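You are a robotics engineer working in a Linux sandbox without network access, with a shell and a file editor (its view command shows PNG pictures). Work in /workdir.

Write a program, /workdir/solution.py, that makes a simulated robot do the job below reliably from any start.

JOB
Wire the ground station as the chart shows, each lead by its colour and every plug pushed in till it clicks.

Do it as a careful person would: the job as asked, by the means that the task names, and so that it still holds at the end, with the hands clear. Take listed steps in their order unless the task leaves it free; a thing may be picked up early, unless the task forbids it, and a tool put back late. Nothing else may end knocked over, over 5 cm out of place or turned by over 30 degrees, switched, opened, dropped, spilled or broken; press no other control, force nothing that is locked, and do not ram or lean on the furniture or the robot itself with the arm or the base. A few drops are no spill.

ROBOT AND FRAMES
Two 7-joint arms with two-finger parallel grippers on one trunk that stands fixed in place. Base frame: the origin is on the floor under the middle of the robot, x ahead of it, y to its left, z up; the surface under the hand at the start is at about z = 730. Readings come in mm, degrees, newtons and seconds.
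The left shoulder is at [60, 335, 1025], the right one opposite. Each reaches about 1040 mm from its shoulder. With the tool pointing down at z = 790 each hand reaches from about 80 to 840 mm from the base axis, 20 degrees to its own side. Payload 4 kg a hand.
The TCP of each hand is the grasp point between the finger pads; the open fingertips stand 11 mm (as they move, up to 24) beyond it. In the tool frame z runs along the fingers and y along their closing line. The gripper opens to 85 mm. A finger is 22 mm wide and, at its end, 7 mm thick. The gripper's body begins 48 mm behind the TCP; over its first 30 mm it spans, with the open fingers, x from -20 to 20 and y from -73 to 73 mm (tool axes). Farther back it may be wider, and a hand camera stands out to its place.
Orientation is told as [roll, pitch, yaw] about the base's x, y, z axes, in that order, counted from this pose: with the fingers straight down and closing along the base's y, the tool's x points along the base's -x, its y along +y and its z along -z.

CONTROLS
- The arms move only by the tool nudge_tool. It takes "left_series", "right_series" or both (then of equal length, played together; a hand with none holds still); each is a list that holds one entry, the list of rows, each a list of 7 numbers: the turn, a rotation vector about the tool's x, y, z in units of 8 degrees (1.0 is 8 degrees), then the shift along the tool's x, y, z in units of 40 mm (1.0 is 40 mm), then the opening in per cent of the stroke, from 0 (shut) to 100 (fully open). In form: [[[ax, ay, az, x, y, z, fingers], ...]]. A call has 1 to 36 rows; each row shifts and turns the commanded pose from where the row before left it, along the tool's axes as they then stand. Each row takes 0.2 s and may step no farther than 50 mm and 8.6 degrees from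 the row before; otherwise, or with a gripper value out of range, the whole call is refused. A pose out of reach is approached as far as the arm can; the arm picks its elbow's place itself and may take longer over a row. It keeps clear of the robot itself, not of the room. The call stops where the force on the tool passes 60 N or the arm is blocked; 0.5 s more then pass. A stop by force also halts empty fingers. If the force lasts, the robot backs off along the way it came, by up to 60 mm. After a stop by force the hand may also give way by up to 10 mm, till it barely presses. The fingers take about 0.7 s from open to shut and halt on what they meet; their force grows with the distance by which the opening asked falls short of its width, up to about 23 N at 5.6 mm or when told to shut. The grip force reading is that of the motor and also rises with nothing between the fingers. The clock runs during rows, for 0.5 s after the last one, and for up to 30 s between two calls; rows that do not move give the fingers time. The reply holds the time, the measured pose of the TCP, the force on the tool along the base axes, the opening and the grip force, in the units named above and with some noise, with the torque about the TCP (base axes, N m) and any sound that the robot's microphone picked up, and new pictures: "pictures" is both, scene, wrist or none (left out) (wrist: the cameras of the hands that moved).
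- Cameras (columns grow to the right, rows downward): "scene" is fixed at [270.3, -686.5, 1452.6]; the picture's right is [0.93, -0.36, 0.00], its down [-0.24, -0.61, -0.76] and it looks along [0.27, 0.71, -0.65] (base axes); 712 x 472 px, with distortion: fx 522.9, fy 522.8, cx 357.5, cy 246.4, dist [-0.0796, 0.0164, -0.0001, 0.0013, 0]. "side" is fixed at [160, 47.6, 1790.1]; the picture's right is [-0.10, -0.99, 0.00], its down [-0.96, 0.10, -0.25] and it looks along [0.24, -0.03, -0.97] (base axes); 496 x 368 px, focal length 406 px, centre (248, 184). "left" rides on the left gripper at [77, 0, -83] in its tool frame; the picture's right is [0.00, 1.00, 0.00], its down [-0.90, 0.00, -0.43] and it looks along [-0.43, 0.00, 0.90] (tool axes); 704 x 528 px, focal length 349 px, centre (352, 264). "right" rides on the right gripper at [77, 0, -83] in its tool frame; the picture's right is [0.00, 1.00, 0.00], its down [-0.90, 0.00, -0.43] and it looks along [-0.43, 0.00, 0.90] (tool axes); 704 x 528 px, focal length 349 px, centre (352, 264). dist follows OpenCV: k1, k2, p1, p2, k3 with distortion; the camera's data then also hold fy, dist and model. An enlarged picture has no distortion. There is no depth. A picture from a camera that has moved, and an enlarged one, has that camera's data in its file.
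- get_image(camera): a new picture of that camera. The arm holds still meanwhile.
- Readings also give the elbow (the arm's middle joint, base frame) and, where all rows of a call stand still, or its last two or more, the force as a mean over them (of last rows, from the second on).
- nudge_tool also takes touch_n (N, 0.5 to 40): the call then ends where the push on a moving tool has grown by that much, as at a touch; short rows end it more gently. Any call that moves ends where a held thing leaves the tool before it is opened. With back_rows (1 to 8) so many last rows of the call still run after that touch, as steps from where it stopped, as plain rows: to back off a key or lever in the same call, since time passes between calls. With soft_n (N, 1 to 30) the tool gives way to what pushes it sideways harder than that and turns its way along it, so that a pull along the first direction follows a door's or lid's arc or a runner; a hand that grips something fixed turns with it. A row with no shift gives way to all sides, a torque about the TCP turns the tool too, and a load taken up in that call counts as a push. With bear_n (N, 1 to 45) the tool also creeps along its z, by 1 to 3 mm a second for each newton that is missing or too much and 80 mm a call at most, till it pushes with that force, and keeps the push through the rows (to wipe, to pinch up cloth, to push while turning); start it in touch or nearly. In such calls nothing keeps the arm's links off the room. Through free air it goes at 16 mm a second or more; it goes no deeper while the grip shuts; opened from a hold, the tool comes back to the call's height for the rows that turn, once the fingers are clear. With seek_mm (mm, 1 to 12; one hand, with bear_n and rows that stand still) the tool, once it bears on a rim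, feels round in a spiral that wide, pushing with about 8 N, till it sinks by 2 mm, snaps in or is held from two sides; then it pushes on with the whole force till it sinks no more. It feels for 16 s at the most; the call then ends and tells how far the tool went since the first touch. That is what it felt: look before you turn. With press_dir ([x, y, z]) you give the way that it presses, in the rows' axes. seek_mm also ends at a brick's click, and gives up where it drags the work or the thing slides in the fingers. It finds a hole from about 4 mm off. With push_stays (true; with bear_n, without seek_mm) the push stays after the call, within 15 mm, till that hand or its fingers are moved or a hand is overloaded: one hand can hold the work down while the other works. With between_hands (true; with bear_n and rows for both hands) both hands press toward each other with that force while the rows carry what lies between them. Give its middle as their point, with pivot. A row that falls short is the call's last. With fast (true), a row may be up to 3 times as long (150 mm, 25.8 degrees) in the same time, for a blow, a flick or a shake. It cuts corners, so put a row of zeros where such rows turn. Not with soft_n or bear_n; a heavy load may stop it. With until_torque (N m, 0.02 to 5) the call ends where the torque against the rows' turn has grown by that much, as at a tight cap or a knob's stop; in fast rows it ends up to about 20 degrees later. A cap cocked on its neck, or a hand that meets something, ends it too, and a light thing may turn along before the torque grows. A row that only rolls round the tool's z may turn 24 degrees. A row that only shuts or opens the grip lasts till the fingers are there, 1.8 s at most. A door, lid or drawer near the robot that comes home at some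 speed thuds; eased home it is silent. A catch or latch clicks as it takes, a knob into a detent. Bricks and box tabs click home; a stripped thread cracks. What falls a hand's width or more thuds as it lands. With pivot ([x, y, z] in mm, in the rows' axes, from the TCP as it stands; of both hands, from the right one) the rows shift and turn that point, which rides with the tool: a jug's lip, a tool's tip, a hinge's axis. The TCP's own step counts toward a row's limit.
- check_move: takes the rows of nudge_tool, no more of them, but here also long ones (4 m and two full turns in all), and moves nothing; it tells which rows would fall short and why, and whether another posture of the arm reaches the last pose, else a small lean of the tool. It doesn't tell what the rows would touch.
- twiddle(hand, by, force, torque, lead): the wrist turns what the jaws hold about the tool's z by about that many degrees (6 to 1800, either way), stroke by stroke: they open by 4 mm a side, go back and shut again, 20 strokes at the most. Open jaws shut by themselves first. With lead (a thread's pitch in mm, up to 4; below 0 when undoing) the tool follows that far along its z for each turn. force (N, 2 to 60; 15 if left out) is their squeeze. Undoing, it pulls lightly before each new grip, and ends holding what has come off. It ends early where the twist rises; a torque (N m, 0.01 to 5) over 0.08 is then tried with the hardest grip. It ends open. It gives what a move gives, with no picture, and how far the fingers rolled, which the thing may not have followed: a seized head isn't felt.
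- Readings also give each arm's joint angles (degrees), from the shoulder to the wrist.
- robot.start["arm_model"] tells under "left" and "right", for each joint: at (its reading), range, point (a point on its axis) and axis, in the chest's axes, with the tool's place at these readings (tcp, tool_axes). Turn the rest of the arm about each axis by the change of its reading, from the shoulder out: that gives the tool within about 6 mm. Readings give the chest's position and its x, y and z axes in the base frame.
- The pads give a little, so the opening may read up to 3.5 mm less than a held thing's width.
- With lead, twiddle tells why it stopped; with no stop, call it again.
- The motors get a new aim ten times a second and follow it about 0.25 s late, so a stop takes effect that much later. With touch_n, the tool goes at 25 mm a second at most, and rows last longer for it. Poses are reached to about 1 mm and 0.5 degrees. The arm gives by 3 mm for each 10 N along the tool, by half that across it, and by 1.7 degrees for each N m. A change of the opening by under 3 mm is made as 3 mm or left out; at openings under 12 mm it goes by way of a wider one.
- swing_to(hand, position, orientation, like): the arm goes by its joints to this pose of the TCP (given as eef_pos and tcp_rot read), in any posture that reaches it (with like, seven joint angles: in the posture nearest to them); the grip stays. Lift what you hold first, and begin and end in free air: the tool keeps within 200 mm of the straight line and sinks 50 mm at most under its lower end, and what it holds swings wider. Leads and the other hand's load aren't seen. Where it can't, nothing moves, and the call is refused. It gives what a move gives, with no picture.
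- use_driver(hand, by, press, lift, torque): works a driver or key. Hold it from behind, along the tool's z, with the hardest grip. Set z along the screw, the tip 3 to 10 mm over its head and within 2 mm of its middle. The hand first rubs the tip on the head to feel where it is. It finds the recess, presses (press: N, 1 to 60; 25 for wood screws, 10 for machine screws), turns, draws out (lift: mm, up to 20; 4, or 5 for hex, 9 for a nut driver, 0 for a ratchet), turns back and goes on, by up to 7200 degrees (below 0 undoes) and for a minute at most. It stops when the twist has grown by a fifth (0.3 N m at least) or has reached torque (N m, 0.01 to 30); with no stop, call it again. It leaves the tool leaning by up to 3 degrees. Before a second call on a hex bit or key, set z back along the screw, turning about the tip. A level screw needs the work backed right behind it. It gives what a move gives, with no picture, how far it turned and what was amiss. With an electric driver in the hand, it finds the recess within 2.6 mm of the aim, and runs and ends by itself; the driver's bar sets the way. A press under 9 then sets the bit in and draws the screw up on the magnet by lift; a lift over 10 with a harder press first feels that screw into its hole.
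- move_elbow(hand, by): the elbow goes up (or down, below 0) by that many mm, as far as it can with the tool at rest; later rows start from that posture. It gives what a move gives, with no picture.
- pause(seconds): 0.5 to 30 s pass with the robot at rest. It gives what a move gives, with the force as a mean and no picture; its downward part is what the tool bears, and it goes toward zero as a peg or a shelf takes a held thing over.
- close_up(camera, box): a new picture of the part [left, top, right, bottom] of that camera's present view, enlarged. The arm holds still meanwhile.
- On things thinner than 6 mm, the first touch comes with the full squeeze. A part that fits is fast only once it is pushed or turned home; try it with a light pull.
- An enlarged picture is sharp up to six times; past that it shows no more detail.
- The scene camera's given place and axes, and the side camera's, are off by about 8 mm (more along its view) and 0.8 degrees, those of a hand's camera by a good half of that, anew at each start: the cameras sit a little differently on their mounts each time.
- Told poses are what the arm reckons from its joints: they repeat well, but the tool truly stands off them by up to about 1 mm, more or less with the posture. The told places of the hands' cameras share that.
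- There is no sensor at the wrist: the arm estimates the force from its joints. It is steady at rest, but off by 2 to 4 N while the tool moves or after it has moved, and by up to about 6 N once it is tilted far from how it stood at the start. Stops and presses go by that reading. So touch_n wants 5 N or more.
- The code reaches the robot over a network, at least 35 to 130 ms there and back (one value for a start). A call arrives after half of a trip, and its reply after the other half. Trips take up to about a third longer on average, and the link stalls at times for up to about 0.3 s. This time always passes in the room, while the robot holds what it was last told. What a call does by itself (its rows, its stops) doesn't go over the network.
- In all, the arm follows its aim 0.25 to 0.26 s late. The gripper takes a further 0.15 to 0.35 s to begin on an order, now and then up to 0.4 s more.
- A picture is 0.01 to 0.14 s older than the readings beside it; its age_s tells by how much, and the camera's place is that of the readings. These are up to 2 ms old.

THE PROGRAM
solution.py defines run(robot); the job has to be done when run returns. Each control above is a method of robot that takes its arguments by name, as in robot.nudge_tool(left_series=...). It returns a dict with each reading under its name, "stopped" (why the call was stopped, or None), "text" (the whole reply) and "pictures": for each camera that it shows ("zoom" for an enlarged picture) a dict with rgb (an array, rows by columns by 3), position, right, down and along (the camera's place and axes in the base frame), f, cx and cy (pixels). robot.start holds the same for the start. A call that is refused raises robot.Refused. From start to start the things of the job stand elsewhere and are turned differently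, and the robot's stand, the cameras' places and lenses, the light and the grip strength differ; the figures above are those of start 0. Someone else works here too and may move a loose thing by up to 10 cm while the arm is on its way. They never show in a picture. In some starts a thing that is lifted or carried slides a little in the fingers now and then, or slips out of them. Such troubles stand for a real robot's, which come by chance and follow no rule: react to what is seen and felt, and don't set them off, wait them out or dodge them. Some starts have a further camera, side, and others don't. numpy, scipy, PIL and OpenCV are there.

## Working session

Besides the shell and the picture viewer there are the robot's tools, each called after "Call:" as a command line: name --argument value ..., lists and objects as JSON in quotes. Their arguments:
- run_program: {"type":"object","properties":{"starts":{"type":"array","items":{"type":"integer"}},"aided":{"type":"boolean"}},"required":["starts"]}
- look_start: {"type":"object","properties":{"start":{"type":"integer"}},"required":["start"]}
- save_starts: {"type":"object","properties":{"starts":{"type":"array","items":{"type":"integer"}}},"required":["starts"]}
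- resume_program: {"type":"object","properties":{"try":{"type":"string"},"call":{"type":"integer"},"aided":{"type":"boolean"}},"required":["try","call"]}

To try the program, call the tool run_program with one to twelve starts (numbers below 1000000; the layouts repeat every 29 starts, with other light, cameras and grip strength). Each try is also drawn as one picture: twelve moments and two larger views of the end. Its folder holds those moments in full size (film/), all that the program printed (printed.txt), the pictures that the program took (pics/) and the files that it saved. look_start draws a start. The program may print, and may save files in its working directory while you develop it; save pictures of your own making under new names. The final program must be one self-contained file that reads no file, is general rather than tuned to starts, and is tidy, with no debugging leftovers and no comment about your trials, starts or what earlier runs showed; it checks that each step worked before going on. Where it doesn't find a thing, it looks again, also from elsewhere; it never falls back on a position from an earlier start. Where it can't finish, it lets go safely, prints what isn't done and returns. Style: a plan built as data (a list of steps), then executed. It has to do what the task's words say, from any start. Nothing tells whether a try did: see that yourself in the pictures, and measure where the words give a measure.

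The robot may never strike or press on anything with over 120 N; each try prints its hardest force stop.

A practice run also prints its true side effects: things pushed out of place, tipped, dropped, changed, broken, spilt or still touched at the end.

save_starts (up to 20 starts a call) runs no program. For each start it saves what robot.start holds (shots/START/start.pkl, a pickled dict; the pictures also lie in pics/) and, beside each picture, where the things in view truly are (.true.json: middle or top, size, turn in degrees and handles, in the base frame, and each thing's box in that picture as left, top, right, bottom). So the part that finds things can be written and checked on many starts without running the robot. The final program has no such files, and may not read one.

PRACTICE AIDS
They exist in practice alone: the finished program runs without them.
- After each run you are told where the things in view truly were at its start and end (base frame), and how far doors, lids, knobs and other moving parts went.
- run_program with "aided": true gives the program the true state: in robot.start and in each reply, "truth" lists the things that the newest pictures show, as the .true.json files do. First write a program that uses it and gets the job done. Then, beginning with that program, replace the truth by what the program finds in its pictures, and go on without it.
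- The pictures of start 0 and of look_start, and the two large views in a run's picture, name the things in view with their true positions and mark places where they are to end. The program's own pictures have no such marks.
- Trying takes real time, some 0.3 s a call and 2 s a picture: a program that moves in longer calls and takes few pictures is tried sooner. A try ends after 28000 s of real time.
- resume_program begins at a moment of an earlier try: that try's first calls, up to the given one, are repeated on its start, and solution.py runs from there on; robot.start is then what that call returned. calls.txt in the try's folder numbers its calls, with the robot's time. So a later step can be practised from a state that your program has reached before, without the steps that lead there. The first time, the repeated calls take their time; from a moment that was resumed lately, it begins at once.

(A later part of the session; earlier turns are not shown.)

```bash
cd /workdir && cat src/d_plan.py
```

```text
# ---------------------------------------------------------------- what lies on the table

End = namedtuple("End", "colour socket plug cord covers")

# A place for the fingers: so far behind the front of a plug's body, aside from its middle and lifted over
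# cords that lie beside it. The retreat is how far the plug must be drawn back from under a cord at its front.
Place = namedtuple("Place", "penalty back aside opening lift retreat", defaults=(0.0, 0.0))

CROWDED = 45.0           # a place for the fingers with this penalty has something in their way
CORD = 4.0               # a cord's thickness


def is_long(colour):
    """Whether a lead has so much slack that it hardly binds the others."""
    return LEADS[colour].cord > 500


def flat(plug, level=0.0):
    return pose((*plug[:2, 3], level), yaw=heading(plug))


def finger_prints(plug, width, back, aside, opening, thickness):
    """The points of the table that the fingers come down on and sweep while they shut."""
    xs = BODY - back + np.arange(-13, 12.1, 1.5)
    points = [lattice(xs, side * np.arange(width / 2 + 3, opening / 2 + side * aside + thickness, 1.0), [0])
              for side in (1, -1)]
    return apply(flat(plug), np.concatenate([part.reshape(-1, 3) for part in points]))


def finger_places(plug, lead, sight):
    """Ways to set the fingers down round a plug, the clearest first."""
    ground = Ground([sight], plug[:2, 3] - 50, np.minimum(plug[:2, 3] + 50, (-1, np.inf)), 0.7)
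    local = apply(inv(flat(plug, 6)), ground.points)
    x, y = local[..., 0], abs(local[..., 1])
    own = box_distance(local, (-TAIL - 8, -2.5, -9), (BODY + lead.pin, 2.5, 9)) < 2.5
    own |= box_distance(local, (-BODY, -lead.width / 2, -9), (BODY, lead.width / 2, 9)) < 2.5
    own = ndimage.binary_dilation(own, iterations=3) & (ground.maps[lead.colour] > 0.2) | own
    taken = ndimage.binary_opening((np.max([ground.maps[colour] for colour in LEADS], 0) > 0.5) & ~own, iterations=2)
    bodies = ground.distance_from(ground.distance_from(~taken) > 4) < 4.5
    from_cords, from_bodies = ground.distance_from(taken), ground.distance_from(bodies)
    on_top = ndimage.binary_opening((other_leads(ground.maps, lead.colour) > 0.6) & (ground.maps[lead.colour] < 0.4))
    on_top &= (abs(x) < BODY - 1) & (y < lead.width / 2 - 1)
    crossing = x[(x > 0) & (x < BODY + lead.pin + 4) & (y < lead.width / 2 + 1) & (taken | on_top)]
    retreat = BODY + lead.pin + 10 - np.percentile(crossing, 10) if len(crossing) > 12 else 0.0
    places = []
    for back, (aside, play) in itertools.product((18, 21, 15, 24, 12), ((0, 13), (0, 8), (2.5, 12), (-2.5, 12))):
        opening = lead.width + play
        to_cords = ground.read(from_cords, finger_prints(plug, lead.width, back, aside, opening, 7.5))
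        to_bodies = ground.read(from_bodies, finger_prints(plug, lead.width, back, aside, opening, 14))
        penalty = abs(back - 18) * 0.6 + 13 - play + abs(aside) + CROWDED * (on_top & (abs(x - BODY + back) < 13)).any()
        for lift, gaps in ((0.0, np.append(to_cords, to_bodies)), (CORD, to_bodies)):
            crowding = 3 * max(3 - gaps.min(), 0) + (gaps < 0.2).sum() + CROWDED * (gaps.min() < 0.2)
            places.append(Place(penalty + crowding + 6 * lift, back, aside, opening, lift, retreat))
    return sorted(places)


class Survey:
    """The loose ends of the leads and the room between them, from pictures taken from above."""

    def __init__(self, sights, wired):
        self.sights, self.wired = sights, wired
        self.ground = ground = Ground(sights, (-400, -950), (-1, 340), 1.25)
        self.leads = {colour: ndimage.binary_opening(ground.maps[colour] > 0.5) for colour in LEADS}
        covered = ndimage.binary_dilation(np.any(list(self.leads.values()), 0), iterations=2)
        top = covered | (ground.maps["table"] > 0.5)
        self.inland = ground.distance_from(ndimage.binary_opening(~top, iterations=5))
        self.ends = [end for colour in CHART for end in self.loose_ends(colour)]

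    def sight_of(self, plug):
        """The sight that shows a plug and its cord most steeply."""
        point = apply(plug, (-TAIL, 0, 0))
        return min(self.sights, key=lambda sight: norm(sight.view.eye - point) + 1e3 * (
            sight.view.sample(sight.usable, point[None, None]).item() < 0.5 and plug[2, 3] < SOCKET_Z))

    def room(self, colour, long_too=True):
        """The distance of each place from the other leads."""
        masks = [mask for other, mask in self.leads.items() if other != colour and (long_too or not is_long(other))]
        return self.ground.distance_from(np.any(masks, 0))

    def loose_ends(self, colour):
        """A lead's ends that are in no socket yet. One whose plug is hidden is traced from the other end."""
        free = [socket for socket in CHART[colour] if socket not in self.wired]
        if not free:
            return []
        plugs = [plug for score, plug in self.ground.plugs(colour, len(free)) if score > 0.72]
        anchors = plugs + [plug_before(socket_point(socket), 0) for socket in CHART[colour] if socket in self.wired]
        found = [(plug, self.sight_of(plug), trace_cord(self.sight_of(plug), colour, plug)) for plug in plugs]
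        if anchors and len(plugs) < len(free):
            sight = self.sight_of(anchors[0])
            found.append((None, sight, trace_cord(sight, colour, anchors[0])[::-1]))
        found.sort(key=lambda item: -item[2][0, 1])
        return [End(colour, socket, plug, cord, covers(sight, colour, cord))
                for socket, (plug, sight, cord) in zip(free, found)]

    def is_loose(self, colour):
        return any(socket not in self.wired for socket in CHART[colour])

    def is_half_wired(self, colour):
        return sum(socket in self.wired for socket in CHART[colour]) == 1

    @staticmethod
    def pinned_by(end):
        """The leads that would be lifted or looped if this end's plug were taken up."""
        return [other for other, distance in end.covers.items()
                if distance < (45 if is_long(other) else 150 if is_long(end.colour) else np.inf)]

    def is_trapped(self, end):
        """Whether this end has to be drawn out from under another lead before its plug can be taken up."""
        return any(end.covers[other] < 45 or not self.is_loose(other) for other in self.pinned_by(end))

    def awkwardness(self, end):
        """What speaks against wiring this end next."""
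        if end.plug is None:
            return 250.0
        place = finger_places(end.plug, LEADS[end.colour], self.sight_of(end.plug))[0]
        left, right = (SOCKETS[socket].y for socket in CHART[end.colour])
        zones = [(left, left), (right, right)] if is_long(end.colour) else [(right, left)]
        shaded = sum(low - 25 < other.cord[3, 1] < high + 25 and other.cord[3, 0] > -150
                     for other in self.ends if other.colour != end.colour for low, high in zones)
        outward = (SOCKETS[end.socket].y - end.plug[1, 3]) * (1 if end.socket == CHART[end.colour][0] else -1)
        return (sum(200 - 0.1 * end.covers[other] if self.is_loose(other) else 100 for other in self.pinned_by(end))
                + 20 * sum(map(self.is_loose, end.covers))
                + (60 if place.penalty > CROWDED else 25 if place.lift else 0)
                + 9 * shaded + 5 * is_long(end.colour)
                + (-8 if self.is_half_wired(end.colour) else -np.tanh(outward / 50)))

    def resting_places(self, end, plug, uses):
        """Free places of the table where a plug would lie handy for its socket, as (cost, pose), the best first.

        The uses count how often each place has been tried. A stiff cord turns a plug that is let go, so it is
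        best laid in line with the cord that trails behind it.
        """
        room = np.minimum(self.room(end.colour), self.inland)
        outline = lattice(np.arange(-30, 25, 4), np.arange(-24, 25, 4), [0]).reshape(-1, 3)
        spans = [[SOCKETS[socket].y for socket in CHART[other]] for other in CHART
                 if other != end.colour and not is_long(other)]
        spots = []
        outward = 30 if end.socket == CHART[end.colour][0] else -30
        for x, aside in itertools.product((-36, -48, -62, -80, -105), range(-120, 121, 15)):
            y = SOCKETS[end.socket].y + aside
            moved = norm((x, y) - plug[:2, 3])
            shaded = any(right - 25 < y < left + 25 for left, right in spans)
            trailing = np.clip(heading(plug) + 0.3 * (y - plug[1, 3]), -35, 35)
            for yaw in [trailing] + [yaw for yaw in (0, outward) if abs(yaw - trailing) > 15]:
                spot = pose((x, y, LEADS[end.colour].height / 2), yaw=yaw)
                gaps = self.ground.read(room, apply(spot, outline))
                if (moved > 10 or abs(wrapped(heading(plug) - yaw)) > 25) and not self.is_taut(end, TAIL, spot[:3, 3]):
                    spots.append((0.05 * (moved + abs(aside) + abs(x + 70)) + 0.2 * abs(yaw - trailing) + 8 * shaded
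                                  + max(8 - gaps.min(), 0) + 0.5 * (gaps < 1).sum() + 4 * uses[x, y], spot))
        return sorted(spots, key=lambda item: item[0])

    def is_taut(self, end, distance, points):
        """Whether the point so far along a lead would pull at its wired other end if brought to these places."""
        tails = [socket_point(socket) - (BODY + TAIL, 0, 0) for socket in CHART[end.colour] if socket in self.wired]
        free = 0.92 * (LEADS[end.colour].cord + BODY + TAIL - distance) - 18
        return np.any([norm(points - tail, axis=-1) > free for tail in tails], 0)

    def pulls(self, end):
        """Ways to draw a plug into the open by its cord, as (cost, place to pinch, shift), the best first.

        A cord is neither limp nor rigid, so a pull is judged by what it would do to both kinds.
        """
        read, chain = self.ground.read, end.cord[:85:4] * (1, 1, 0)
        room, from_short = self.room(end.colour), self.room(end.colour, long_too=False)
        whole = not is_long(end.colour) and not self.is_half_wired(end.colour)
        other_socket = next(socket for socket in CHART[end.colour] if socket != end.socket)
        shifts = np.array([apply(pose(yaw=yaw), (length, 0, 0))
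                           for yaw in range(0, 360, 20) for length in (45, 75, 110, 150)])
        margins = np.minimum(read(self.inland, chain) - 3, 25)

        def plug_cost(middle, front, socket):
            yaw = abs(np.degrees(np.arctan2((front - middle)[:, 1], (front - middle)[:, 0])))
            return (1.5 * np.maximum(32 - read(room, middle), 0) + 2 * np.maximum(35 - read(self.inland, middle), 0)
                    + np.maximum(front[:, 0] + 45, 0) + 0.15 * np.maximum(yaw - 45, 0)
                    + 0.06 * norm(middle[:, :2] - (-85, SOCKETS[socket].y), axis=1))

        def outcome_cost(chains, index):
            moving = chains if whole else chains[:, :index + 3]
            points = np.concatenate([moving[:, 1:] * part + moving[:, :-1] * (1 - part) for part in (0, 0.33, 0.67)], 1)
            return (plug_cost(chains[:, 1], chains[:, 0], end.socket)
                    + (0.6 * plug_cost(chains[:, -2], chains[:, -1], other_socket) if whole else 0)
                    + 4 * np.maximum(16 - read(from_short, points).min(1), 0)
                    + 4 * np.maximum(margins[:moving.shape[1]] - read(self.inland, moving), 0).max(1))

        options = []
        for index in range(3, min(len(chain) - (3 if whole else 6), 14)):
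            along = chain[index - 1] - chain[index + 1]
            site = pose(chain[index], yaw=np.degrees(np.arctan2(along[1], along[0])))
            gaps = read(np.minimum(room, self.inland), finger_prints(site, CORD, BODY, 0, 22, 9))
            limp, rigid = dragged(chain, index, shifts), chain + shifts[:, None]
            swept = chain[index] + shifts[:, None] * np.linspace(0.2, 1, 14)[:, None]
            costs = (3 * max(5 - gaps.min(), 0) + 2 * (gaps < 0.5).sum() + 1.5 * index + 0.03 * norm(shifts, axis=1)
                     + (outcome_cost(limp, index) + outcome_cost(rigid, index)) / 2
                     + 2 * np.maximum(20 - read(from_short, swept).min(1), 0)
                     + 0.4 * np.maximum(15 - read(room, swept).min(1), 0))
            usable = ((norm(limp[:, 1] - chain[1], axis=1) > 25)
                      & (read(self.inland, swept).min(1) > margins[index] - 5)
                      & ~self.is_taut(end, 4 * LINK * index, swept[:, -1]))
            options += [(costs[k], site, shifts[k]) for k in np.argsort(costs + 1e4 * ~usable)[:4] if usable[k]]
        return sorted(options, key=lambda option: option[0])


# ---------------------------------------------------------------- planning a move

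HOVER = 45.0             # how far above its hold the hand takes its last look at a plug
CARRY_Z = 62.0           # a plug at this height passes over those that are plugged in
STAND_OFF = 14.0         # from the pin's tip to the unit while the plug is measured in the fingers
WIRING_LEANS = (25, 16, 30, 35, 28, 6, 40)       # the fingers' lean on a plug that is pushed in, the handiest first

Hold = namedtuple("Hold", "tool opening penalty retreat")
Move = namedtuple("Move", "arm hold way target cost")


def hold_pose(plug, place, lean, flipped):
    """The tool pose whose fingertips just clear the table and straddle a plug at a place."""
    angle = np.radians(lean)
    height = 1.0 + place.lift + FINGER * np.cos(angle) + FINGER_HALF * abs(np.sin(angle))
    return (flat(plug) @ pose((BODY - place.back, place.aside, 0), yaw=180 * flipped)
            @ hand_pose((-(height - 6.5) * np.tan(angle), 0, height), lean=lean))


def approaches(tool):
    """Ways from the travel height down to a low pose: upright, or along the fingers."""
    hover = backed(tool, HOVER)
    far = backed(tool, (TRAVEL_Z - tool[2, 3]) / -tool[2, 2])
    return [[raised(hover, TRAVEL_Z), hover, tool], [far, hover, tool]]


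def carry_way(tool, grip, retreat, target):
    """The way of a tool that draws its plug back, lifts it, carries it over and lowers it to a pose."""
    start = tool @ grip @ pose((-retreat, 0, 1))
    return [part @ inv(grip) for part in (start, raised(start, CARRY_Z), raised(target, CARRY_Z), target)]


def stand_off(socket, lead, grip):
    """Where a held plug is measured: before its socket, and so low that the camera sees the two apart."""
    ray = np.array([BODY, 0, lead.height / 2]) - apply(inv(grip), CAMERA)
    drop = 16 + lead.height / 2 + (lead.pin + STAND_OFF) * ray[2] / ray[0]
    return shifted(plug_before(socket_point(socket), lead.pin + STAND_OFF), (0, 0, -np.clip(drop, 4, 19)))


def upright(grip):
    """The turn of a plug between flat fingers: only its pitch about their closing line is free."""
    axis = grip[:3, 0] * (1, 0, 1) / np.hypot(grip[0, 0], grip[2, 0])
    across = np.array([0.0, np.sign(grip[1, 1]), 0.0])
    turn = np.eye(4)
    turn[:3, :3] = np.stack([axis, across, np.cross(axis, across)], 1)
    return turn


class Planner:
    """Finds moves that the arms can reach and at which the grippers clear the units and the wired plugs."""

    def __init__(self, cell, wired):
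        self.cell, self.wired = cell, wired

    def wired_boxes(self, but=None):
        return [(socket_point(name) - (BODY + TAIL + 10, LEADS[colour].width / 2, 12),
                 socket_point(name) + (0, LEADS[colour].width / 2, 7))
                for name, colour in self.wired.items() if name != but]

    def is_clear(self, way, opening, but=None):
        return clearance(way, opening, UNITS + self.wired_boxes(but)) > 3

    def holds(self, plug, places, leans, flips):
        """The holds on a plug at which the gripper touches nothing else, with the ways down to them."""
        for place, lean, flipped in itertools.product(places, leans, flips):
            tool = hold_pose(plug, place, lean, flipped)
            ways = [way for way in approaches(tool) if self.is_clear(way, place.opening)]
            if ways:
                turned = max(abs(heading(tool @ DOWN)) - 60, 0)
                penalty = place.penalty + 2 * leans.index(lean) + turned / 15
                yield Hold(tool, place.opening, penalty, place.retreat), ways

    def moves(self, hold, ways, onward, target=None, cost=0.0):
        """The arms that can take a hold and then follow a way, the cost growing as their reach gets tight."""
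        for arm, way in itertools.product(self.cell.arms, ways):
            margin = arm.reach_margin(way + onward)
            if margin > 0:
                across = -arm.sign * np.mean([apply(self.cell.frame, tool[:3, 3])[1] for tool in (way[-1], onward[-1])])
                strain = max(28 - margin, 0) / 5 + max(5 - margin, 0)
                yield Move(arm, hold, way + onward, target, cost + hold.penalty + strain + max(across, -50) / 40)

    def wiring_moves(self, plug, lead, socket, places):
        """Moves that take a plug from where it lies into its socket."""
        home = plug_before(socket_point(socket), 0)
        for hold, ways in self.holds(plug, [place for place in places if not place.lift][:8], WIRING_LEANS, [False]):
            grip = inv(hold.tool) @ flat(plug, lead.height / 2)
            grip[1, 3] = 0
            onward = carry_way(hold.tool, grip, hold.retreat, stand_off(socket, lead, grip))
            onward += [part @ inv(grip) for part in (shifted(home, (-lead.pin - 3, 0, 0)), home)]
            if self.is_clear(onward, lead.width + 4):
                tightness = 2 * max(7 - clearance(onward[-1:], lead.width, UNITS), 0)
                yield from self.moves(hold, ways, onward + [backed(onward[-1], HOVER)], cost=tightness)

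    def laying_moves(self, holds, plug, lead, spot, cost):
        """Moves that take a plug by one of the holds and lay it down at a spot."""
        for hold, ways in holds:
            onward = carry_way(hold.tool, inv(hold.tool) @ flat(plug, lead.height / 2), hold.retreat, spot)
            onward.append(backed(onward[-1], HOVER))
            if self.is_clear(onward, hold.opening):
                yield from self.moves(hold, ways, onward, spot, cost)

    def shifting_moves(self, plug, lead, socket, places, spots):
        """Moves that only bring a plug to a spot from which it can go straight into its socket."""
        holds = list(self.holds(plug, places, (0, 10, -10, 22, -22), [False, True]))
        free = [Place(0, 18, 0, lead.width + 13)]

        def candidates():
            for cost, spot in spots if holds else ():
                wiring = list(self.wiring_moves(shifted(spot, (-8, 0, 0)), lead, socket, free))
                laying = wiring and list(self.laying_moves(holds, plug, lead, spot, cost))
                if laying:
                    yield wiring, laying

        handy = (laying for wiring, laying in itertools.islice(candidates(), 36) if self.first_feasible(wiring, 2))
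        return sum(itertools.islice(handy, 3), [])

    def pulling_moves(self, pulls):
        """Moves that pinch a cord and draw it along the table."""
        for cost, site, shift in pulls:
            for hold, ways in self.holds(site, [Place(0, BODY, 0, 22)], [0, 8, -8], [False, True]):
                onward = [hold.tool, shifted(hold.tool, shift), backed(shifted(hold.tool, shift), HOVER)]
                if self.is_clear(onward, hold.opening):
                    yield from self.moves(hold, ways, onward, shift, cost)

    def pushing_moves(self, socket, gap):
        """Moves that take hold of a plug which stands so far out of its socket."""
        opening, plug = LEADS[self.wired[socket]].width + 13, plug_before(socket_point(socket), gap)
        for rank, lean in enumerate(WIRING_LEANS):
            tool = shifted(hold_pose(plug, Place(0, 23, 0, opening), lean, False), (0, 0, SOCKET_Z - 10))
            onward = [shifted(tool, (gap + 3, 0, 0))]
            ways = [way for way in approaches(tool) if self.is_clear(way + onward, opening, but=socket)]
            yield from self.moves(Hold(tool, opening, 2 * rank, 0), ways, onward)

    def first_feasible(self, moves, checks=6):
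        """The cheapest of the moves that the robot's own check lets through; so many kinds are checked for an arm."""
        moves = sorted(moves, key=lambda move: move.cost)
        for arm in dict.fromkeys(move.arm for move in moves):
            self.cell.make_room(arm)
            arm.unwind()
            kinds = {}
            for move in moves:
                if move.arm is arm:
                    kind = (*np.round(move.hold.tool[:3, :3].ravel(), 1), round(move.way[0][0, 3] / 30))
                    kinds.setdefault(kind, move)
            for move in list(kinds.values())[:checks]:
                if arm.can_follow(move.way):
                    note("move", arm.side, "lean", np.degrees(np.arcsin(move.hold.tool[2, 0])), "yaw", heading(move.hold.tool @ DOWN),
                         "cost", move.cost, "open", move.hold.opening, move.target if np.ndim(move.target) < 2 else (move.target[:3, 3], heading(move.target)))
                    return move
        return None
```

```bash
cd /workdir && cat src/e_job.py src/z_debug.py; cat dev/build.py dev/replay.py dev/t20.py dev/x_probe.py dev/lg.sh
```

```text
# ---------------------------------------------------------------- the job

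HOME = 3.0               # a plug whose body stands no farther off its unit is home
MOST_EFFORTS = 14        # after so many tries a socket is given up


class Job:
    def __init__(self, robot):
        self.cell = Cell(robot)
        self.wired = {}                  # socket -> colour of the plug that is in it
        self.home = {}                   # socket whose plug has clicked -> the gap that was seen just after
        self.checked = set()             # sockets that were found in order since a lead was last touched
        self.planner = Planner(self.cell, self.wired)
        self.efforts = Counter()         # per socket, the tries at wiring it so far
        self.pulls = Counter()           # per lead, how often it was drawn by its cord
        self.spots = Counter()           # per place of the table, how often a plug was laid down there
        self.prepared = None             # the socket for which a plug has just been laid ready

    # ------------------------------------------------------------ finding the station

    def find_station(self):
        cell, candidates = self.cell, []
        for arm in cell.arms:
            arm.opening = STROKE
        for x, y, yaw, lean in ((420, 170, 0, 30), (420, 300, -10, 25), (380, 150, 0, 15), (480, 170, 0, 38)):
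            cell.fly({arm: hand_pose((x, y * arm.sign, 235), yaw * arm.sign, lean) for arm in cell.arms}, strict=False)
            for arm in cell.arms:
                candidates += socket_candidates(arm.look())
            row, count = match_row(candidates)
            if count >= 6:
                cell.frame = cell.frame @ row
                return
        raise Trouble("the row of sockets was not found")

    def calibrate_cameras(self):
        cell, views = self.cell, []
        stations = ((-90, 160, 0, 30), (-70, 320, -28, 22), (-110, 170, 0, 0), (-70, 150, 30, 22), (-120, 230, 0, 15))
        for x, y, yaw, lean in stations:
            cell.fly({arm: hand_pose((x, ROW_MIDDLE + y * arm.sign, TRAVEL_Z), yaw * arm.sign, lean)
                      for arm in cell.arms}, strict=False)
            views += [arm.look() for arm in cell.arms]
        for reach in (18, 3):
            cell.frame, cell.mounts, counts = calibrate(views, cell.frame, cell.mounts, reach)
        note("frame", cell.frame[:3, 3], heading(cell.frame))
        if min(counts.values()) < 8:
            raise Trouble("the cameras saw too few sockets to be calibrated")

    # ------------------------------------------------------------ looking at the leads

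    def sight(self, arm, point=None, span=None):
        """A view with its colour maps and the pixels that neither fingers nor wired plugs cover."""
        view = arm.look(point, span)
        usable = np.zeros(view.rgb.shape[:2], np.float32)
        usable[:max(int(view.project(apply(arm.pose, (FINGER_HALF, 0, 12)))[1]) - 4, 0)] = 1
        return Sight(view, self.cell.colours(view, learn=point is None), usable)

    def survey(self):
        """Look over the table; from further places too while a plug is missing."""
        cell, sights = self.cell, []
        for arm in cell.arms:
            arm.opening = STROKE
            arm.unwind()
        for stations in (((-85, 115), (-85, -115)), ((-170, 0), (-120, 260), (-120, -260))):
            for x, y in stations:
                cell.fly({arm: hand_pose((x, ROW_MIDDLE + y + 230 * arm.sign, 260), lean=-10) for arm in cell.arms},
                         strict=False)
                sights += [self.sight(arm) for arm in cell.arms]
            for view, _, usable in sights:
                for low, high in self.planner.wired_boxes():
                    corners = lattice(*zip(np.add(low, (8, -2, 3)), np.add(high, (0, 2, 2)))).reshape(-1, 3)
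                    cv2.fillConvexPoly(usable, hull_of(view.project(corners)).astype(np.int32), 0.0)
            survey = Survey(sights, self.wired)
            note_survey(survey)
            if sum(end.plug is not None for end in survey.ends) + len(self.wired) == len(SOCKETS):
                break
        return survey

    def look_down(self, point, eye, lean, span):
        """An enlarged sight of a point from the nearer hand, its camera above the given place."""
        cell = self.cell
        arm = max(cell.arms, key=lambda arm: arm.sign * apply(cell.frame, point)[1])
        tool = hand_pose((0, 0, TRAVEL_Z + 10), lean=lean)
        arm.opening = STROKE
        cell.fly({arm: shifted(tool, np.append(eye - apply(tool, CAMERA)[:2], 0)),
                  cell.other(arm): cell.other(arm).parking})
        return self.sight(arm, point, span)

    def inspect(self, colour, guess):
        """Look straight down on a loose plug. Returns its pose and the sight of it."""
        point = guess[:3, 3]
        sight = self.look_down(point, (min(point[0], -40), point[1]), -10, 170)
        score, plug = Ground([sight], point[:2] - 45, np.minimum(point[:2] + 45, (-1, np.inf)), 0.5).plugs(colour, 1)[0]
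        plug, share = fit_plug([sight], LEADS[colour], plug, np.array([5, 5, 1, 2, 2, 10.0]), (3, 1.5, 1))
        note_plug("inspect", self, colour, plug, score, share)
        if score < 0.65 or share < 0.4:
            raise Trouble(f"the {colour} plug is not where it was seen")
        return plug, sight

    def gap_at(self, socket):
        """How far the plug in a socket stands out, or None if none is seen there from two places."""
        point = socket_point(socket) - (2 * BODY, 0, 0)
        for x, y in ((-150, 0), (-190, 25)):
            gap = seat_gap(self.look_down(point, (x, point[1] + y), 0, 110), self.wired[socket], socket)
            note_seat(self, socket, gap)
            if gap is not None:
                return gap
        return None

    # ------------------------------------------------------------ handling a lead

    @contextmanager
    def handling(self, move):
        """Bring the hand over its hold; whatever then happens, it ends empty at the travel height."""
        arm = move.arm
        self.checked.clear()
        try:
            arm.opening = move.hold.opening
            arm.travel(arm.route(move.way[0]))
            arm.travel(move.way[1:2], step=30, rest=1)
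            yield arm
        except Exception:
            self.lay_down(arm)
            raise
        finally:
            self.withdraw(arm)

    def withdraw(self, arm):
        """Let go and rise to the travel height."""
        arm.let_go()
        if arm.pose[2, 3] < TRAVEL_Z - 5:
            ways = [way[::-1] for way in approaches(arm.pose)]
            way = max(ways, key=lambda way: min(clearance(way[1:], arm.opening, UNITS), arm.reach_margin(way) + 5, 8))
            arm.move(way[1:], step=25)

    def lay_down(self, arm):
        """Lower what is still in the fingers to the table, well clear of the units."""
        width = arm.read("gripper_width")
        if arm.opening == 0 and width > 2:
            skin = apply(arm.pose, gripper_points(width))
            tips = apply(arm.pose, (0, 0, FINGER))
            clear = shifted(arm.pose, (min(-65 - tips[0], 0), 0, 0))
            way = [clear, shifted(clear, (0, 0, min(1.5 - skin[:, 2].min(), 0)))]
            arm.move(way if arm.reach_margin(way) > 0 else [shifted(way[1], (-clear[0, 3] + arm.pose[0, 3], 0, 0))],
                     step=8, touch_n=7)

    @staticmethod
    def holds(arm, colour):
        """Whether the fingers stand as far apart as a plug is thick; a flat one may be held across its corners."""
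        return LEADS[colour].height - 2 < arm.read("gripper_width") < 1.16 * LEADS[colour].width

    def check_hold(self, arm, colour):
        if not self.holds(arm, colour):
            raise Trouble(f"the fingers do not hold the {colour} plug")

    def pick(self, move, colour, plug, sight):
        """Take a plug after a second look from close by. Returns its pose in the tool frame."""
        arm, lead = move.arm, LEADS[colour]
        close = self.sight(arm, plug[:3, 3], 90)
        seen, _ = fit_plug([sight, close], lead, plug, np.array([4, 4, 3, 6, 6, 4.0]), (4, 2, 1.2))
        seen, share = fit_plug([close], lead, seen, np.array([2, 2, 0.5, 2, 1, 1.5]), (2, 1))
        note_plug("hover", self, colour, seen, 0, share)
        if share < 0.35:
            raise Trouble(f"the {colour} plug is not where it was seen")
        tool = flat(seen) @ inv(flat(plug)) @ move.hold.tool @ pose((0, -arm.squint, 0))
        if not arm.move([backed(tool, 16), tool], step=8, touch_n=7):
            if apply(arm.pose, gripper_points(0))[:, 2].min() > CORD + 2:
                raise Trouble(f"the fingers met something above the {colour} plug")
            arm.move([shifted(arm.pose, (0, 0, 0.8))])
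        arm.set_fingers(0)
        note("down", arm.pose[:3, 3] - tool[:3, 3], arm.read("gripper_width"), arm.read("grasp_force"))
        self.check_hold(arm, colour)
        grip = inv(arm.pose) @ seen
        return pose((grip[0, 3], arm.squint, grip[2, 3])) @ upright(grip)

    def carry(self, move, colour, grip, target):
        arm = move.arm
        arm.travel(carry_way(arm.pose, grip, move.hold.retreat, target), step=20, rest=1, touch_n=12)
        self.check_hold(arm, colour)

    def measure(self, arm, colour, socket, grip):
        """The plug's pose in the tool frame and its socket's place, both from one picture."""
        lead = LEADS[colour]
        sight = self.sight(arm, apply(arm.pose @ grip, (BODY, 0, 6)), 80)
        plug, share = fit_plug([sight], lead, arm.pose @ grip, np.array([2.5, 2, 1.5, 1.5, 4, 0.7]), (4, 2, 1, 0.6))
        point = trace_rim(sight.view, SOCKETS[socket].shape, socket_point(socket), 3.0)
        note_plug("held", self, colour, plug, 0, share)
        note("  grip change", (inv(grip) @ inv(arm.pose) @ plug)[:3, 3], turn_between(arm.pose @ grip, plug),
             "socket", None if point is None else point - socket_point(socket))
        if share < 0.35:
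            raise Trouble(f"the {colour} plug has slipped in the fingers")
        grip = inv(arm.pose) @ plug
        arm.squint = float(np.clip(grip[1, 3], -3, 3))
        grip = pose(apply(grip, (BODY + lead.pin, 0, 0))) @ upright(grip) @ pose((-BODY - lead.pin, 0, 0))
        return grip, socket_point(socket) if point is None else point

    def insert(self, arm, colour, socket, grip):
        """Bring the held plug's pin into the socket and push; tells whether it clicked."""
        cell, lead = self.cell, LEADS[colour]
        if abs(arm.read("gripper_width") - lead.width) > 0.8:
            raise Trouble(f"the {colour} plug is rolled in the fingers")
        for y, z in ((0, 0), (0, 1.4), (0, -1.4), (1.4, 0), (-1.4, 0)):
            grip, point = self.measure(arm, colour, socket, grip)
            ready, home = (plug_before(point + (0, y, z), gap) @ inv(grip) for gap in (lead.pin + 4, -1))
            if clearance([home], lead.width, UNITS) < 0:
                raise Trouble(f"the {colour} plug sits badly in the fingers")
            arm.travel([ready], step=8, rest=1)
            arm.settle(ready)
            self.check_hold(arm, colour)
            idle, clicks = arm.force, cell.clicks
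            arm.move([home], step=2, touch_n=7)
            note("touch", -(arm.pose - home)[:3, 3] - (1, 0, 0), arm.force - idle)
            touched, entered = arm.pose[0, 3], False
            for force in (20, 24, 28):
                if cell.clicks == clicks:
                    arm.press(force)
                    gap = point[0] - apply(arm.pose @ grip, (BODY, 0, 0))[0]
                    note("press", force, -(arm.pose - home)[:3, 3] - (1, 0, 0), arm.force - idle)
                    entered = entered or gap < lead.pin - 2.5
                    sliding = arm.pose[0, 3] > touched + 2.5
                    if not (entered or sliding) or gap < 1:
                        break
            arm.ease(idle)
            if entered or cell.clicks > clicks:
                self.check_hold(arm, colour)
                return cell.clicks > clicks
            arm.travel([ready, stand_off(socket, lead, grip) @ inv(grip)], step=5, rest=1)
            self.check_hold(arm, colour)
        raise Trouble(f"the {colour} plug did not enter {socket}")

    def pull_clear(self, survey, end):
        """Pinch a lead's cord and draw its plug along the table into the open."""
        self.pulls[end.colour] += 1
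        pulls = survey.pulls(end)
        move = (self.planner.first_feasible(self.planner.pulling_moves(pulls[:8]))
                or self.planner.first_feasible(self.planner.pulling_moves(pulls[8:])))
        if move is None:
            raise Trouble(f"no way to reach the {end.colour} plug was found")
        note_pull(survey, end, move)
        with self.handling(move) as arm:
            tool = move.hold.tool
            arm.move([backed(tool, 10)], step=10, touch_n=7)
            arm.move([shifted(tool, (0, 0, -4))], step=2.5, touch_n=6)
            note("pinch at", arm.pose[:3, 3] - tool[:3, 3])
            if arm.pose[2, 3] > tool[2, 3] + 4:
                raise Trouble(f"the fingers met something above the {end.colour} cord")
            arm.move([shifted(arm.pose, (0, 0, 1))])
            arm.set_fingers(0)
            if arm.read("gripper_width") < 1:
                raise Trouble(f"the fingers missed the {end.colour} cord")
            start = shifted(arm.pose, (0, 0, 4))
            arm.move([start])
            note("pinched", arm.read("gripper_width"))
            arm.move([shifted(start, move.target)], step=8, touch_n=10)
            note("pulled", arm.read("gripper_width"), arm.pose[:3, 3] - start[:3, 3])

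    def push_home(self, socket, gap):
        """Take hold of a plug that stands in its socket and push it in; tells whether it clicked."""
        move = self.planner.first_feasible(self.planner.pushing_moves(socket, gap))
        clicks = self.cell.clicks
        if move is not None:
            with self.handling(move) as arm:
                if arm.move([move.hold.tool], step=8, rest=1, touch_n=7):
                    arm.settle(move.hold.tool)
                    arm.set_fingers(0)
                    idle = arm.force
                    note("regrip", arm.read("gripper_width"))
                    if self.holds(arm, self.wired[socket]):
                        arm.move([shifted(arm.pose, PUSH * (gap + 16))], step=2.5, rest=2, touch_n=32)
                        note("push", arm.pose[:3, 3] - move.hold.tool[:3, 3], arm.force - idle, arm.read("gripper_width"))
                        arm.ease(idle)
        return self.cell.clicks > clicks

    # ------------------------------------------------------------ steps

    def open_sockets(self):
        """The sockets that have no plug yet and are not given up."""
        return [socket for socket in SOCKETS if socket not in self.wired and self.efforts[socket] < MOST_EFFORTS]

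    def wire_next_plug(self):
        """Wire the end that is handiest now. One that cannot be taken as it lies is first laid better."""
        while self.open_sockets():
            survey = self.survey()
            ends = [end for end in survey.ends if end.socket in self.open_sockets()]
            if not ends:
                self.efforts.update(2 * self.open_sockets())
                raise Trouble("no loose plug was found")
            end = min(ends, key=lambda end: survey.awkwardness(end) + 12 * self.efforts[end.socket]
                      - 50 * (end.socket == self.prepared))
            self.prepared = None
            note("ends", [(e.colour[0], e.socket[-6:], round(survey.awkwardness(e)), {k[0]: round(v) for k, v in e.covers.items()}) for e in ends], "->", end.socket)
            self.efforts[end.socket] += 1
            if self.try_end(survey, end):
                self.confirm_plug(end.socket)
                return

    def try_end(self, survey, end):
        """One move toward wiring an end; tells whether its plug is now in the socket."""
        planner, colour, socket, lead = self.planner, end.colour, end.socket, LEADS[end.colour]
        may_pull = self.pulls[colour] < 3 or self.efforts[socket] % 3 == 0
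        move = None
        if end.plug is not None and not (may_pull and survey.is_trapped(end)):
            plug, sight = self.inspect(colour, end.plug)
            places = finger_places(plug, lead, sight)
            note("places", [tuple(np.round(place, 1).tolist()) for place in places[:2]])
            places = [place for place in places if place.penalty < (CROWDED if may_pull else places[0].penalty + 30)]
            move = planner.first_feasible(planner.wiring_moves(plug, lead, socket, places))
            if move is None and places:
                spots = survey.resting_places(end, plug, self.spots)
                move = planner.first_feasible(planner.shifting_moves(plug, lead, socket, places[:3], spots))
        if move is None:
            self.pull_clear(survey, end)
            return False
        with self.handling(move) as arm:
            grip = self.pick(move, colour, plug, sight)
            if move.target is not None:
                self.carry(move, colour, grip, shifted(move.target, (0, 0, 2)))
                self.spots[tuple(move.target[:2, 3])] += 1
                self.prepared = socket
                return False
            self.carry(move, colour, grip, stand_off(socket, lead, grip))
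            if self.insert(arm, colour, socket, grip):
                self.home[socket] = None
            self.wired[socket] = colour
            note("WIRED", socket, socket in self.home)
        return True

    def confirm_plug(self, socket):
        """See that a plug stands where it stood when it had clicked, and push it home if it does not."""
        for pushes in range(4):
            gap = self.gap_at(socket)
            clicked, seated = socket in self.home, self.home.pop(socket, None)
            if gap is None:
                raise Trouble(f"the {self.wired.pop(socket)} plug is not in {socket}")
            if clicked and gap < HOME and (seated is None or abs(gap - seated) < 0.7):
                self.home[socket] = gap if seated is None else seated
                self.checked.add(socket)
                return
            if pushes < 3 and (self.push_home(socket, gap) or gap < HOME):
                self.home[socket] = None
        raise Trouble(f"the plug at {socket} did not click")

    def check_socket(self, socket):
        """The last check of a socket; a plug that has come out, or never got in, is wired now."""
        while socket in self.open_sockets():
            self.wire_next_plug()
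        if socket in self.wired and socket not in self.checked:
            self.confirm_plug(socket)

    def park(self):
        self.cell.fly({arm: arm.parking for arm in self.cell.arms})


Step = namedtuple("Step", "action arguments tries vital")


def build_plan():
    plan = [Step(Job.find_station, (), 2, True), Step(Job.calibrate_cameras, (), 2, True)]
    plan += [Step(Job.wire_next_plug, (), 6, False) for _ in SOCKETS]
    plan += [Step(Job.check_socket, (socket,), 4, False) for socket in 2 * list(SOCKETS)]
    return plan


def execute(job, step):
    """Try a step till it works; tells whether it did."""
    for _ in range(step.tries):
        try:
            note("STEP", step.action.__name__, *step.arguments)
            step.action(job, *step.arguments)
            return True
        except Exception as trouble:
            note_exception(trouble)
            print(f"{step.action.__name__}: {trouble}")
    return False


def run(robot):
    job = Job(robot)
    for step in build_plan():
        if not execute(job, step) and step.vital:
            break
    execute(job, Step(Job.park, (), 2, False))
    missing = [socket for socket in SOCKETS if socket not in job.home]
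    print("Not done, no plug is home at: " + ", ".join(missing) if missing else "All leads are wired.")


# ================= development only =================
import pickle, time, traceback
np.set_printoptions(precision=1, suppress=True, linewidth=200)
DBG = dict(surveys=[], log=[], calls=0, pics=0, n=0, truth={}, fits=[], clock=0.0)
def _fmt(v):
    if isinstance(v, (float, np.floating)): return f"{v:.2f}"
    if isinstance(v, tuple): return "(" + " ".join(_fmt(x) for x in v) + ")"
    return str(v)
def note(*a):
    DBG['log'].append(f"[{DBG['calls']:3d} {DBG['clock']:5.0f}] " + " ".join(_fmt(v) for v in a))
def note_reply(cell, r):
    DBG['clock'] = r['clock']
    if r['stopped'] or r.get('heard'): note("  reply", (r['stopped'] or '')[:110], r.get('heard', ''))
    extra = [l for l in r['text'].split('\n') if not l.startswith(('left_','right_','chest','clock','left j','right j','stopped','heard'))]
    if extra: note("  text", str(extra)[:240])
def _save(tag, im):
    DBG['n'] += 1
    cv2.imwrite(f"d{DBG['n']:03d}_{DBG['calls']:03d}_{tag}.jpg", im[..., ::-1], [1, 88])
def note_fit(sights, lead, guess, plug, edges, shares):
    view = sights[-1].view; _, scale, points, normals, found, good = edges[-1]
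    im = np.ascontiguousarray(view.rgb.copy())
    for u in view.project(apply(plug, points)): cv2.circle(im, tuple(np.round(u).astype(int).tolist()), 1, (0, 255, 255), -1)
    for u, g in zip(found, good):
        if g: cv2.circle(im, tuple(np.round(u).astype(int).tolist()), 1, (255, 0, 255), -1)
    DBG['fit_im'] = im[::-1, ::-1]
    DBG['fits'].append(dict(calls=DBG['calls'], lead=tuple(lead), guess=guess, plug=plug, shares=shares,
        views=[dict(pose=v.pose, focal=v.focal, centre=v.centre, side=v.side, rgb=cv2.imencode('.jpg', v.rgb, [1, 96])[1]) for v, _, _ in sights]))
def note_plug(tag, job, colour, plug, score, share):
    w = job.cell.frame @ plug @ pose(((LEADS[colour].pin - 10) / 2, 0, 0))
    T = [t for t in DBG['truth'].get('things', []) if t['name'] == colour + ' plug']
    err = ''
    if T:
        t = min(T, key=lambda t: norm(np.array(t['centre']) - w[:3, 3]))
        err = f"err {w[:3,3]-t['centre']} {wrapped(heading(w)-t['yaw']-90):.0f} tilt {t.get('tilt')}"
    note(tag, colour, plug[:3, 3], Rotation.from_matrix(plug[:3, :3]).as_euler('xyz', degrees=True), "score", float(score), "share", float(share), err)
    if 'fit_im' in DBG: _save(tag + '_' + colour, DBG['fit_im'])
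def _ground_im(g):
    m = g.maps
    im = m['table'][..., None] * np.array([70, 60, 40]) + m['yellow'][..., None] * np.array([255, 255, 0]) + m['red'][..., None] * np.array([255, 0, 0]) + m['blue'][..., None] * np.array([0, 90, 255]) + m['white'][..., None] * 255
    return np.ascontiguousarray(im.clip(0, 255).astype(np.uint8))
def _px(g, p): return tuple(np.round((np.asarray(p)[:2] - g.low) / g.pitch).astype(int).tolist()[::-1])
def _crop(im): return im[::-1, ::-1][:250, 70:930]
def note_survey(s):
    g = s.ground; im = _ground_im(g)
    for e in s.ends:
        for p in e.cord[::3]: cv2.circle(im, _px(g, p), 0, (0, 160, 0), -1)
        cv2.circle(im, _px(g, e.cord[0]), 3, (0, 255, 0) if e.plug is not None else (255, 0, 255), -1)
    _save('ground', _crop(im))
    DBG['surveys'].append(dict(calls=DBG['calls'], wired=dict(s.wired), views=[dict(pose=v.pose, focal=v.focal, centre=v.centre, side=v.side, rgb=cv2.imencode('.jpg', v.rgb, [1, 96])[1], usable=cv2.imencode('.png', u.astype(np.uint8))[1]) for v, _, u in s.sights]))
def note_pull(s, end, move):
    g = s.ground; im = _ground_im(g); p = apply(move.hold.tool, (0, 0, FINGER))
    cv2.arrowedLine(im, _px(g, p), _px(g, p + move.target), (0, 255, 255), 2)
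    _save('ground_pull', _crop(im))
def note_seat(job, socket, gap):
    w = apply(job.cell.frame, socket_point(socket))
    T = [t for t in DBG['truth'].get('things', []) if t['name'].endswith(' plug')]
    note("gap", socket, gap, min(T, key=lambda t: norm(np.array(t['centre']) - w))['centre'] if T else '')
def note_exception(e):
    if not isinstance(e, Trouble): note(traceback.format_exc())
class _Spy:
    def __init__(s, robot): s._r = robot; s.start = robot.start; s.Refused = robot.Refused
    def __getattr__(s, name):
        f = getattr(s._r, name)
        def call(**kw):
            DBG['calls'] += 1
            if DBG['calls'] > 1200: raise SystemExit('too many calls')
            r = f(**kw)
            if 'truth' in r and r.get('pictures'):
                t = r['truth']; DBG['truth'] = t if isinstance(t, dict) else {'things': t}
            return r
        return call
_run = run
def run(robot):
    t = time.process_time()
    try:
        _run(_Spy(robot))
    except SystemExit:
        print('DEV LIMIT')
    except Exception:
        note(traceback.format_exc()); raise
    finally:
        note("cpu", time.process_time() - t)
        open('log.txt', 'w').write("\n".join(DBG['log']) + "\n")
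        pickle.dump(DBG['fits'], open('fits.pkl', 'wb')); pickle.dump(DBG['surveys'], open('surveys.pkl', 'wb'))
_print = print
def print(*a):
    note("PRINT", *a); _print(*a)
import sys, ast
src=''.join(open(f'src/{n}.py').read() for n in ('a_head','b_vision','c_robot','d_plan','e_job'))
if 'final' in sys.argv:
    lines=src.split('\n'); drop=set()
    for n in ast.walk(ast.parse(src)):
        if isinstance(n,ast.Expr) and isinstance(n.value,ast.Call) and getattr(n.value.func,'id','').startswith('note'):
            drop|=set(range(n.lineno-1,n.end_lineno))
    src='\n'.join(l for i,l in enumerate(lines) if i not in drop)
else:
    src+=open('src/z_debug.py').read()
    for a in sys.argv[1:]: src+=open(a).read()
ast.parse(src); open('solution.py','w').write(src); print(len(src.split('\n')),'lines')
"""Rebuild calibration and surveys offline from a run's pictures."""
import sys, json, glob, os, importlib.util
import numpy as np, cv2
spec=importlib.util.spec_from_file_location('S','/tmp/devsol.py'); S=importlib.util.module_from_spec(spec); spec.loader.exec_module(S)
def pics(run):
    out=[]
    for f in sorted(glob.glob(run+'/pics/*.png'), key=lambda f:int(os.path.basename(f).split('_')[0])):
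        n,k=os.path.basename(f)[:-4].split('_')
        if k in('left','right','zoom'): out.append((int(n),k,f))
    return out
def load(f):
    d=json.load(open(f[:-4]+'.json')); d['rgb']=cv2.imread(f)[...,::-1].copy(); return d
if __name__=='__main__':
    P=pics(sys.argv[1]); print([(n,k[0]) for n,k,f in P[:26]], '...', [(n,k[0]) for n,k,f in P[-32:]]); d=load(P[3][2]); d.pop('rgb'); print(d)

def calib(run):
    P=[p for p in pics(run) if p[0]>0 and p[1]!='zoom']
    frame=S.pose((0,0,730)); mounts={'left':np.eye(4),'right':np.eye(4)}; cand=[]; i=0
    while True:
        for n,k,f in P[i:i+2]: cand+=S.socket_candidates(S.View(load(f),k,frame,mounts[k]))
        i+=2; row,count=S.match_row(cand)
        if count>=6: break
    frame=frame@row
    views=[S.View(load(f),k,frame,mounts[k]) for n,k,f in P[i:i+10]]
    for reach in (18,3): frame,mounts,counts=S.calibrate(views,frame,mounts,reach)
    return frame,mounts,P[i+10:]
def sights(P,frame,mounts,wired={}):
    out=[]; tables={k:np.array([150.,135,110]) for k in mounts}
    for n,k,f in P:
        v=S.View(load(f),k,frame,mounts[k]); t=S.table_colour(v)
        if t is not None: tables[k]=t
        u=np.zeros(v.rgb.shape[:2],np.float32); u[:330]=1
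        for low,high in S.Planner(None,wired).wired_boxes():
            c=S.lattice(*zip(np.add(low,(8,-2,3)),np.add(high,(0,2,2)))).reshape(-1,3)
            cv2.fillConvexPoly(u,S.hull_of(v.project(c)).astype(np.int32),0.0)
        out.append(S.Sight(v,S.colour_maps(v,tables[k]),u))
    return out
import sys; sys.path.insert(0,'dev')
from replay import *
run='runs/025_start3040'
frame,mounts,P=calib(run); print(frame[:3,3])
wired={s:c for c,ss in S.CHART.items() for s in ss if s!='recorder SCREEN'}
ims=[]
for sel in (P[:4],P[-10:-6],P[-10:]):
    ss=sights(sel,frame,mounts,wired if sel[0]!=P[0] else {})
    g=S.Ground(ss,(-400,-950),(-1,340),1.25)
    print([(round(sc,2),np.round(p[:2,3]).tolist(),S.heading(p)) for sc,p in g.plugs('white',4)], [S.table_colour(s.view) for s in ss[:2]])
    ims.append(S._ground_im(g)[::-1,::-1])
raw=np.hstack([cv2.resize(load(P[k][2])['rgb'],(516,387)) for k in (-10,-9)])[::-1,::-1]
cv2.imwrite('/tmp/g.jpg',np.vstack([ims[2],raw[:,:ims[0].shape[1]]])[...,::-1])

def run(robot):
    a = robot.get_image(camera='left'); b = robot.get_image(camera='right')
    r = robot.pause(seconds=0.5)
    class R:
        Refused = robot.Refused
        start = {**r, 'pictures': {**a['pictures'], **b['pictures']}}
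        def __getattr__(s, n): return getattr(robot, n)
    job = Job(R()); cell = job.cell
    cell.frame = pose((475, 350, 730))
    for arm in cell.arms: _print(arm.side, arm.read('joint angles'), arm.read('eef_pos'), arm.read('elbow'))
    lead = LEADS['white']; free = [Place(0, 18, 0, lead.width + 13)]
    for x, y, yaw in ((-109,-573,-21),(-70,-610,-10),(-56,-610,0)):
        moves = sorted(job.planner.wiring_moves(pose((x, y, 6), yaw=yaw), lead, 'monitor VIDEO', free), key=lambda m: m.cost)
        for m in moves[:5]:
            cell.make_room(m.arm)
            rows = m.arm.rows(m.arm.route(m.way[0]) + m.way[1:], 400, 90)
            t = robot.check_move(**{m.arm.side + "_series": [rows]})['text']
            _print(x, y, m.arm.side, round(np.degrees(np.arcsin(m.hold.tool[2, 0]))), len(rows), t[28:150])
#!/bin/bash
# brief log
grep -v "check \|  text\|force on the tool changed\|inspect \|hover \|  grip change\|seat \|STEP\| down \| held \|calib" $1/log.txt | cut -c1-${2:-200}
```

```bash
cd /workdir && nproc && ls runs | tail -80 | tr '\n' ' ' && ls runs/025_start3040 && ls runs/025_start3040/pics | head -20 && cat runs/025_start3042/calls.txt | sed -n 60,145p | cut -c1-140
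```

```text
2
014_start27 014_start28 014_start3 014_start7 014_start8 015_start3 016_start3 017_start0 017_start1 017_start13 017_start14 017_start28 017_start3 018_start1 018_start26 018_start3 018_start32 019_start3 020_start29 020_start30 020_start35 020_start37 020_start40 020_start41 020_start43 020_start44 020_start48 020_start53 020_start54 020_start61 021_start119 021_start31 021_start33 021_start34 021_start58 021_start59 021_start64 021_start72 021_start77 021_start90 022_start1022 022_start1024 022_start1025 022_start1028 022_start1031 022_start1032 022_start1033 022_start1035 022_start1036 022_start1037 022_start1038 022_start1042 023_start1024 023_start1035 023_start1037 024_start2001 024_start2002 024_start2004 024_start2007 024_start2010 024_start2013 024_start2015 024_start2020 024_start2021 024_start2023 024_start2026 024_start2029 025_start3018 025_start3020 025_start3021 025_start3023 025_start3024 025_start3026 025_start3027 025_start3029 025_start3031 025_start3040 025_start3042 025_start3043 026_start3042 calls.txt
film
film.png
pics
printed.txt
solution.py
000_left.json
000_left.png
000_right.json
000_right.png
000_scene.json
000_scene.png
000_side.json
000_side.png
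002_left.json
002_left.png
003_right.json
003_right.png
006_left.json
006_left.png
007_right.json
007_right.png
009_left.json
009_left.png
010_right.json
010_right.png
60 94.2 s get_image
61 100.8 s nudge_tool
62 100.8 s close_up
63 102.5 s check_move
64 102.5 s check_move
65 102.6 s check_move
66 105.2 s nudge_tool
67 107.2 s nudge_tool
68 107.2 s close_up
69 109.6 s nudge_tool
70 111.2 s nudge_tool
71 117.0 s nudge_tool
72 117.1 s close_up
73 118.3 s nudge_tool
74 119.2 s nudge_tool
75 120.2 s nudge_tool
76 122.2 s nudge_tool
77 123.7 s nudge_tool
78 125.2 s nudge_tool
79 126.6 s nudge_tool
80 128.5 s nudge_tool
81 130.9 s nudge_tool
82 130.9 s close_up
83 134.3 s nudge_tool
84 134.3 s get_image
85 134.4 s get_image
86 136.7 s nudge_tool
87 136.8 s get_image
88 136.8 s get_image
89 143.2 s nudge_tool
90 143.3 s close_up
91 145.3 s check_move
92 146.9 s nudge_tool
93 148.8 s nudge_tool
94 148.9 s close_up
95 151.3 s nudge_tool
96 152.9 s nudge_tool
97 161.7 s nudge_tool
98 161.7 s close_up
99 163.1 s nudge_tool
100 164.1 s nudge_tool
101 165.0 s nudge_tool
102 166.9 s nudge_tool
103 168.5 s nudge_tool
104 169.8 s nudge_tool
105 171.8 s nudge_tool
106 173.9 s nudge_tool
107 176.6 s nudge_tool
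108 176.7 s close_up
109 178.6 s nudge_tool
110 178.7 s get_image
111 178.7 s get_image
112 181.0 s nudge_tool
113 181.1 s get_image
114 181.1 s get_image
115 187.4 s nudge_tool
116 187.5 s close_up
117 189.4 s check_move
118 191.8 s nudge_tool
119 193.7 s nudge_tool
120 193.7 s close_up
121 196.2 s nudge_tool
122 197.9 s nudge_tool
123 206.5 s nudge_tool
124 206.5 s close_up
125 207.9 s nudge_tool
126 209.8 s nudge_tool
127 211.4 s nudge_tool
128 212.7 s nudge_tool
129 214.3 s nudge_tool
130 216.6 s nudge_tool
131 219.5 s nudge_tool
132 219.6 s close_up
133 221.6 s nudge_tool
134 221.6 s get_image
135 221.7 s get_image
136 223.8 s nudge_tool
137 223.9 s get_image
138 223.9 s get_image
139 229.1 s nudge_tool
140 229.1 s close_up
141 233.8 s nudge_tool
142 233.8 s check_move
143 233.8 s check_move
144 233.9 s check_move
145 233.9 s check_move
```

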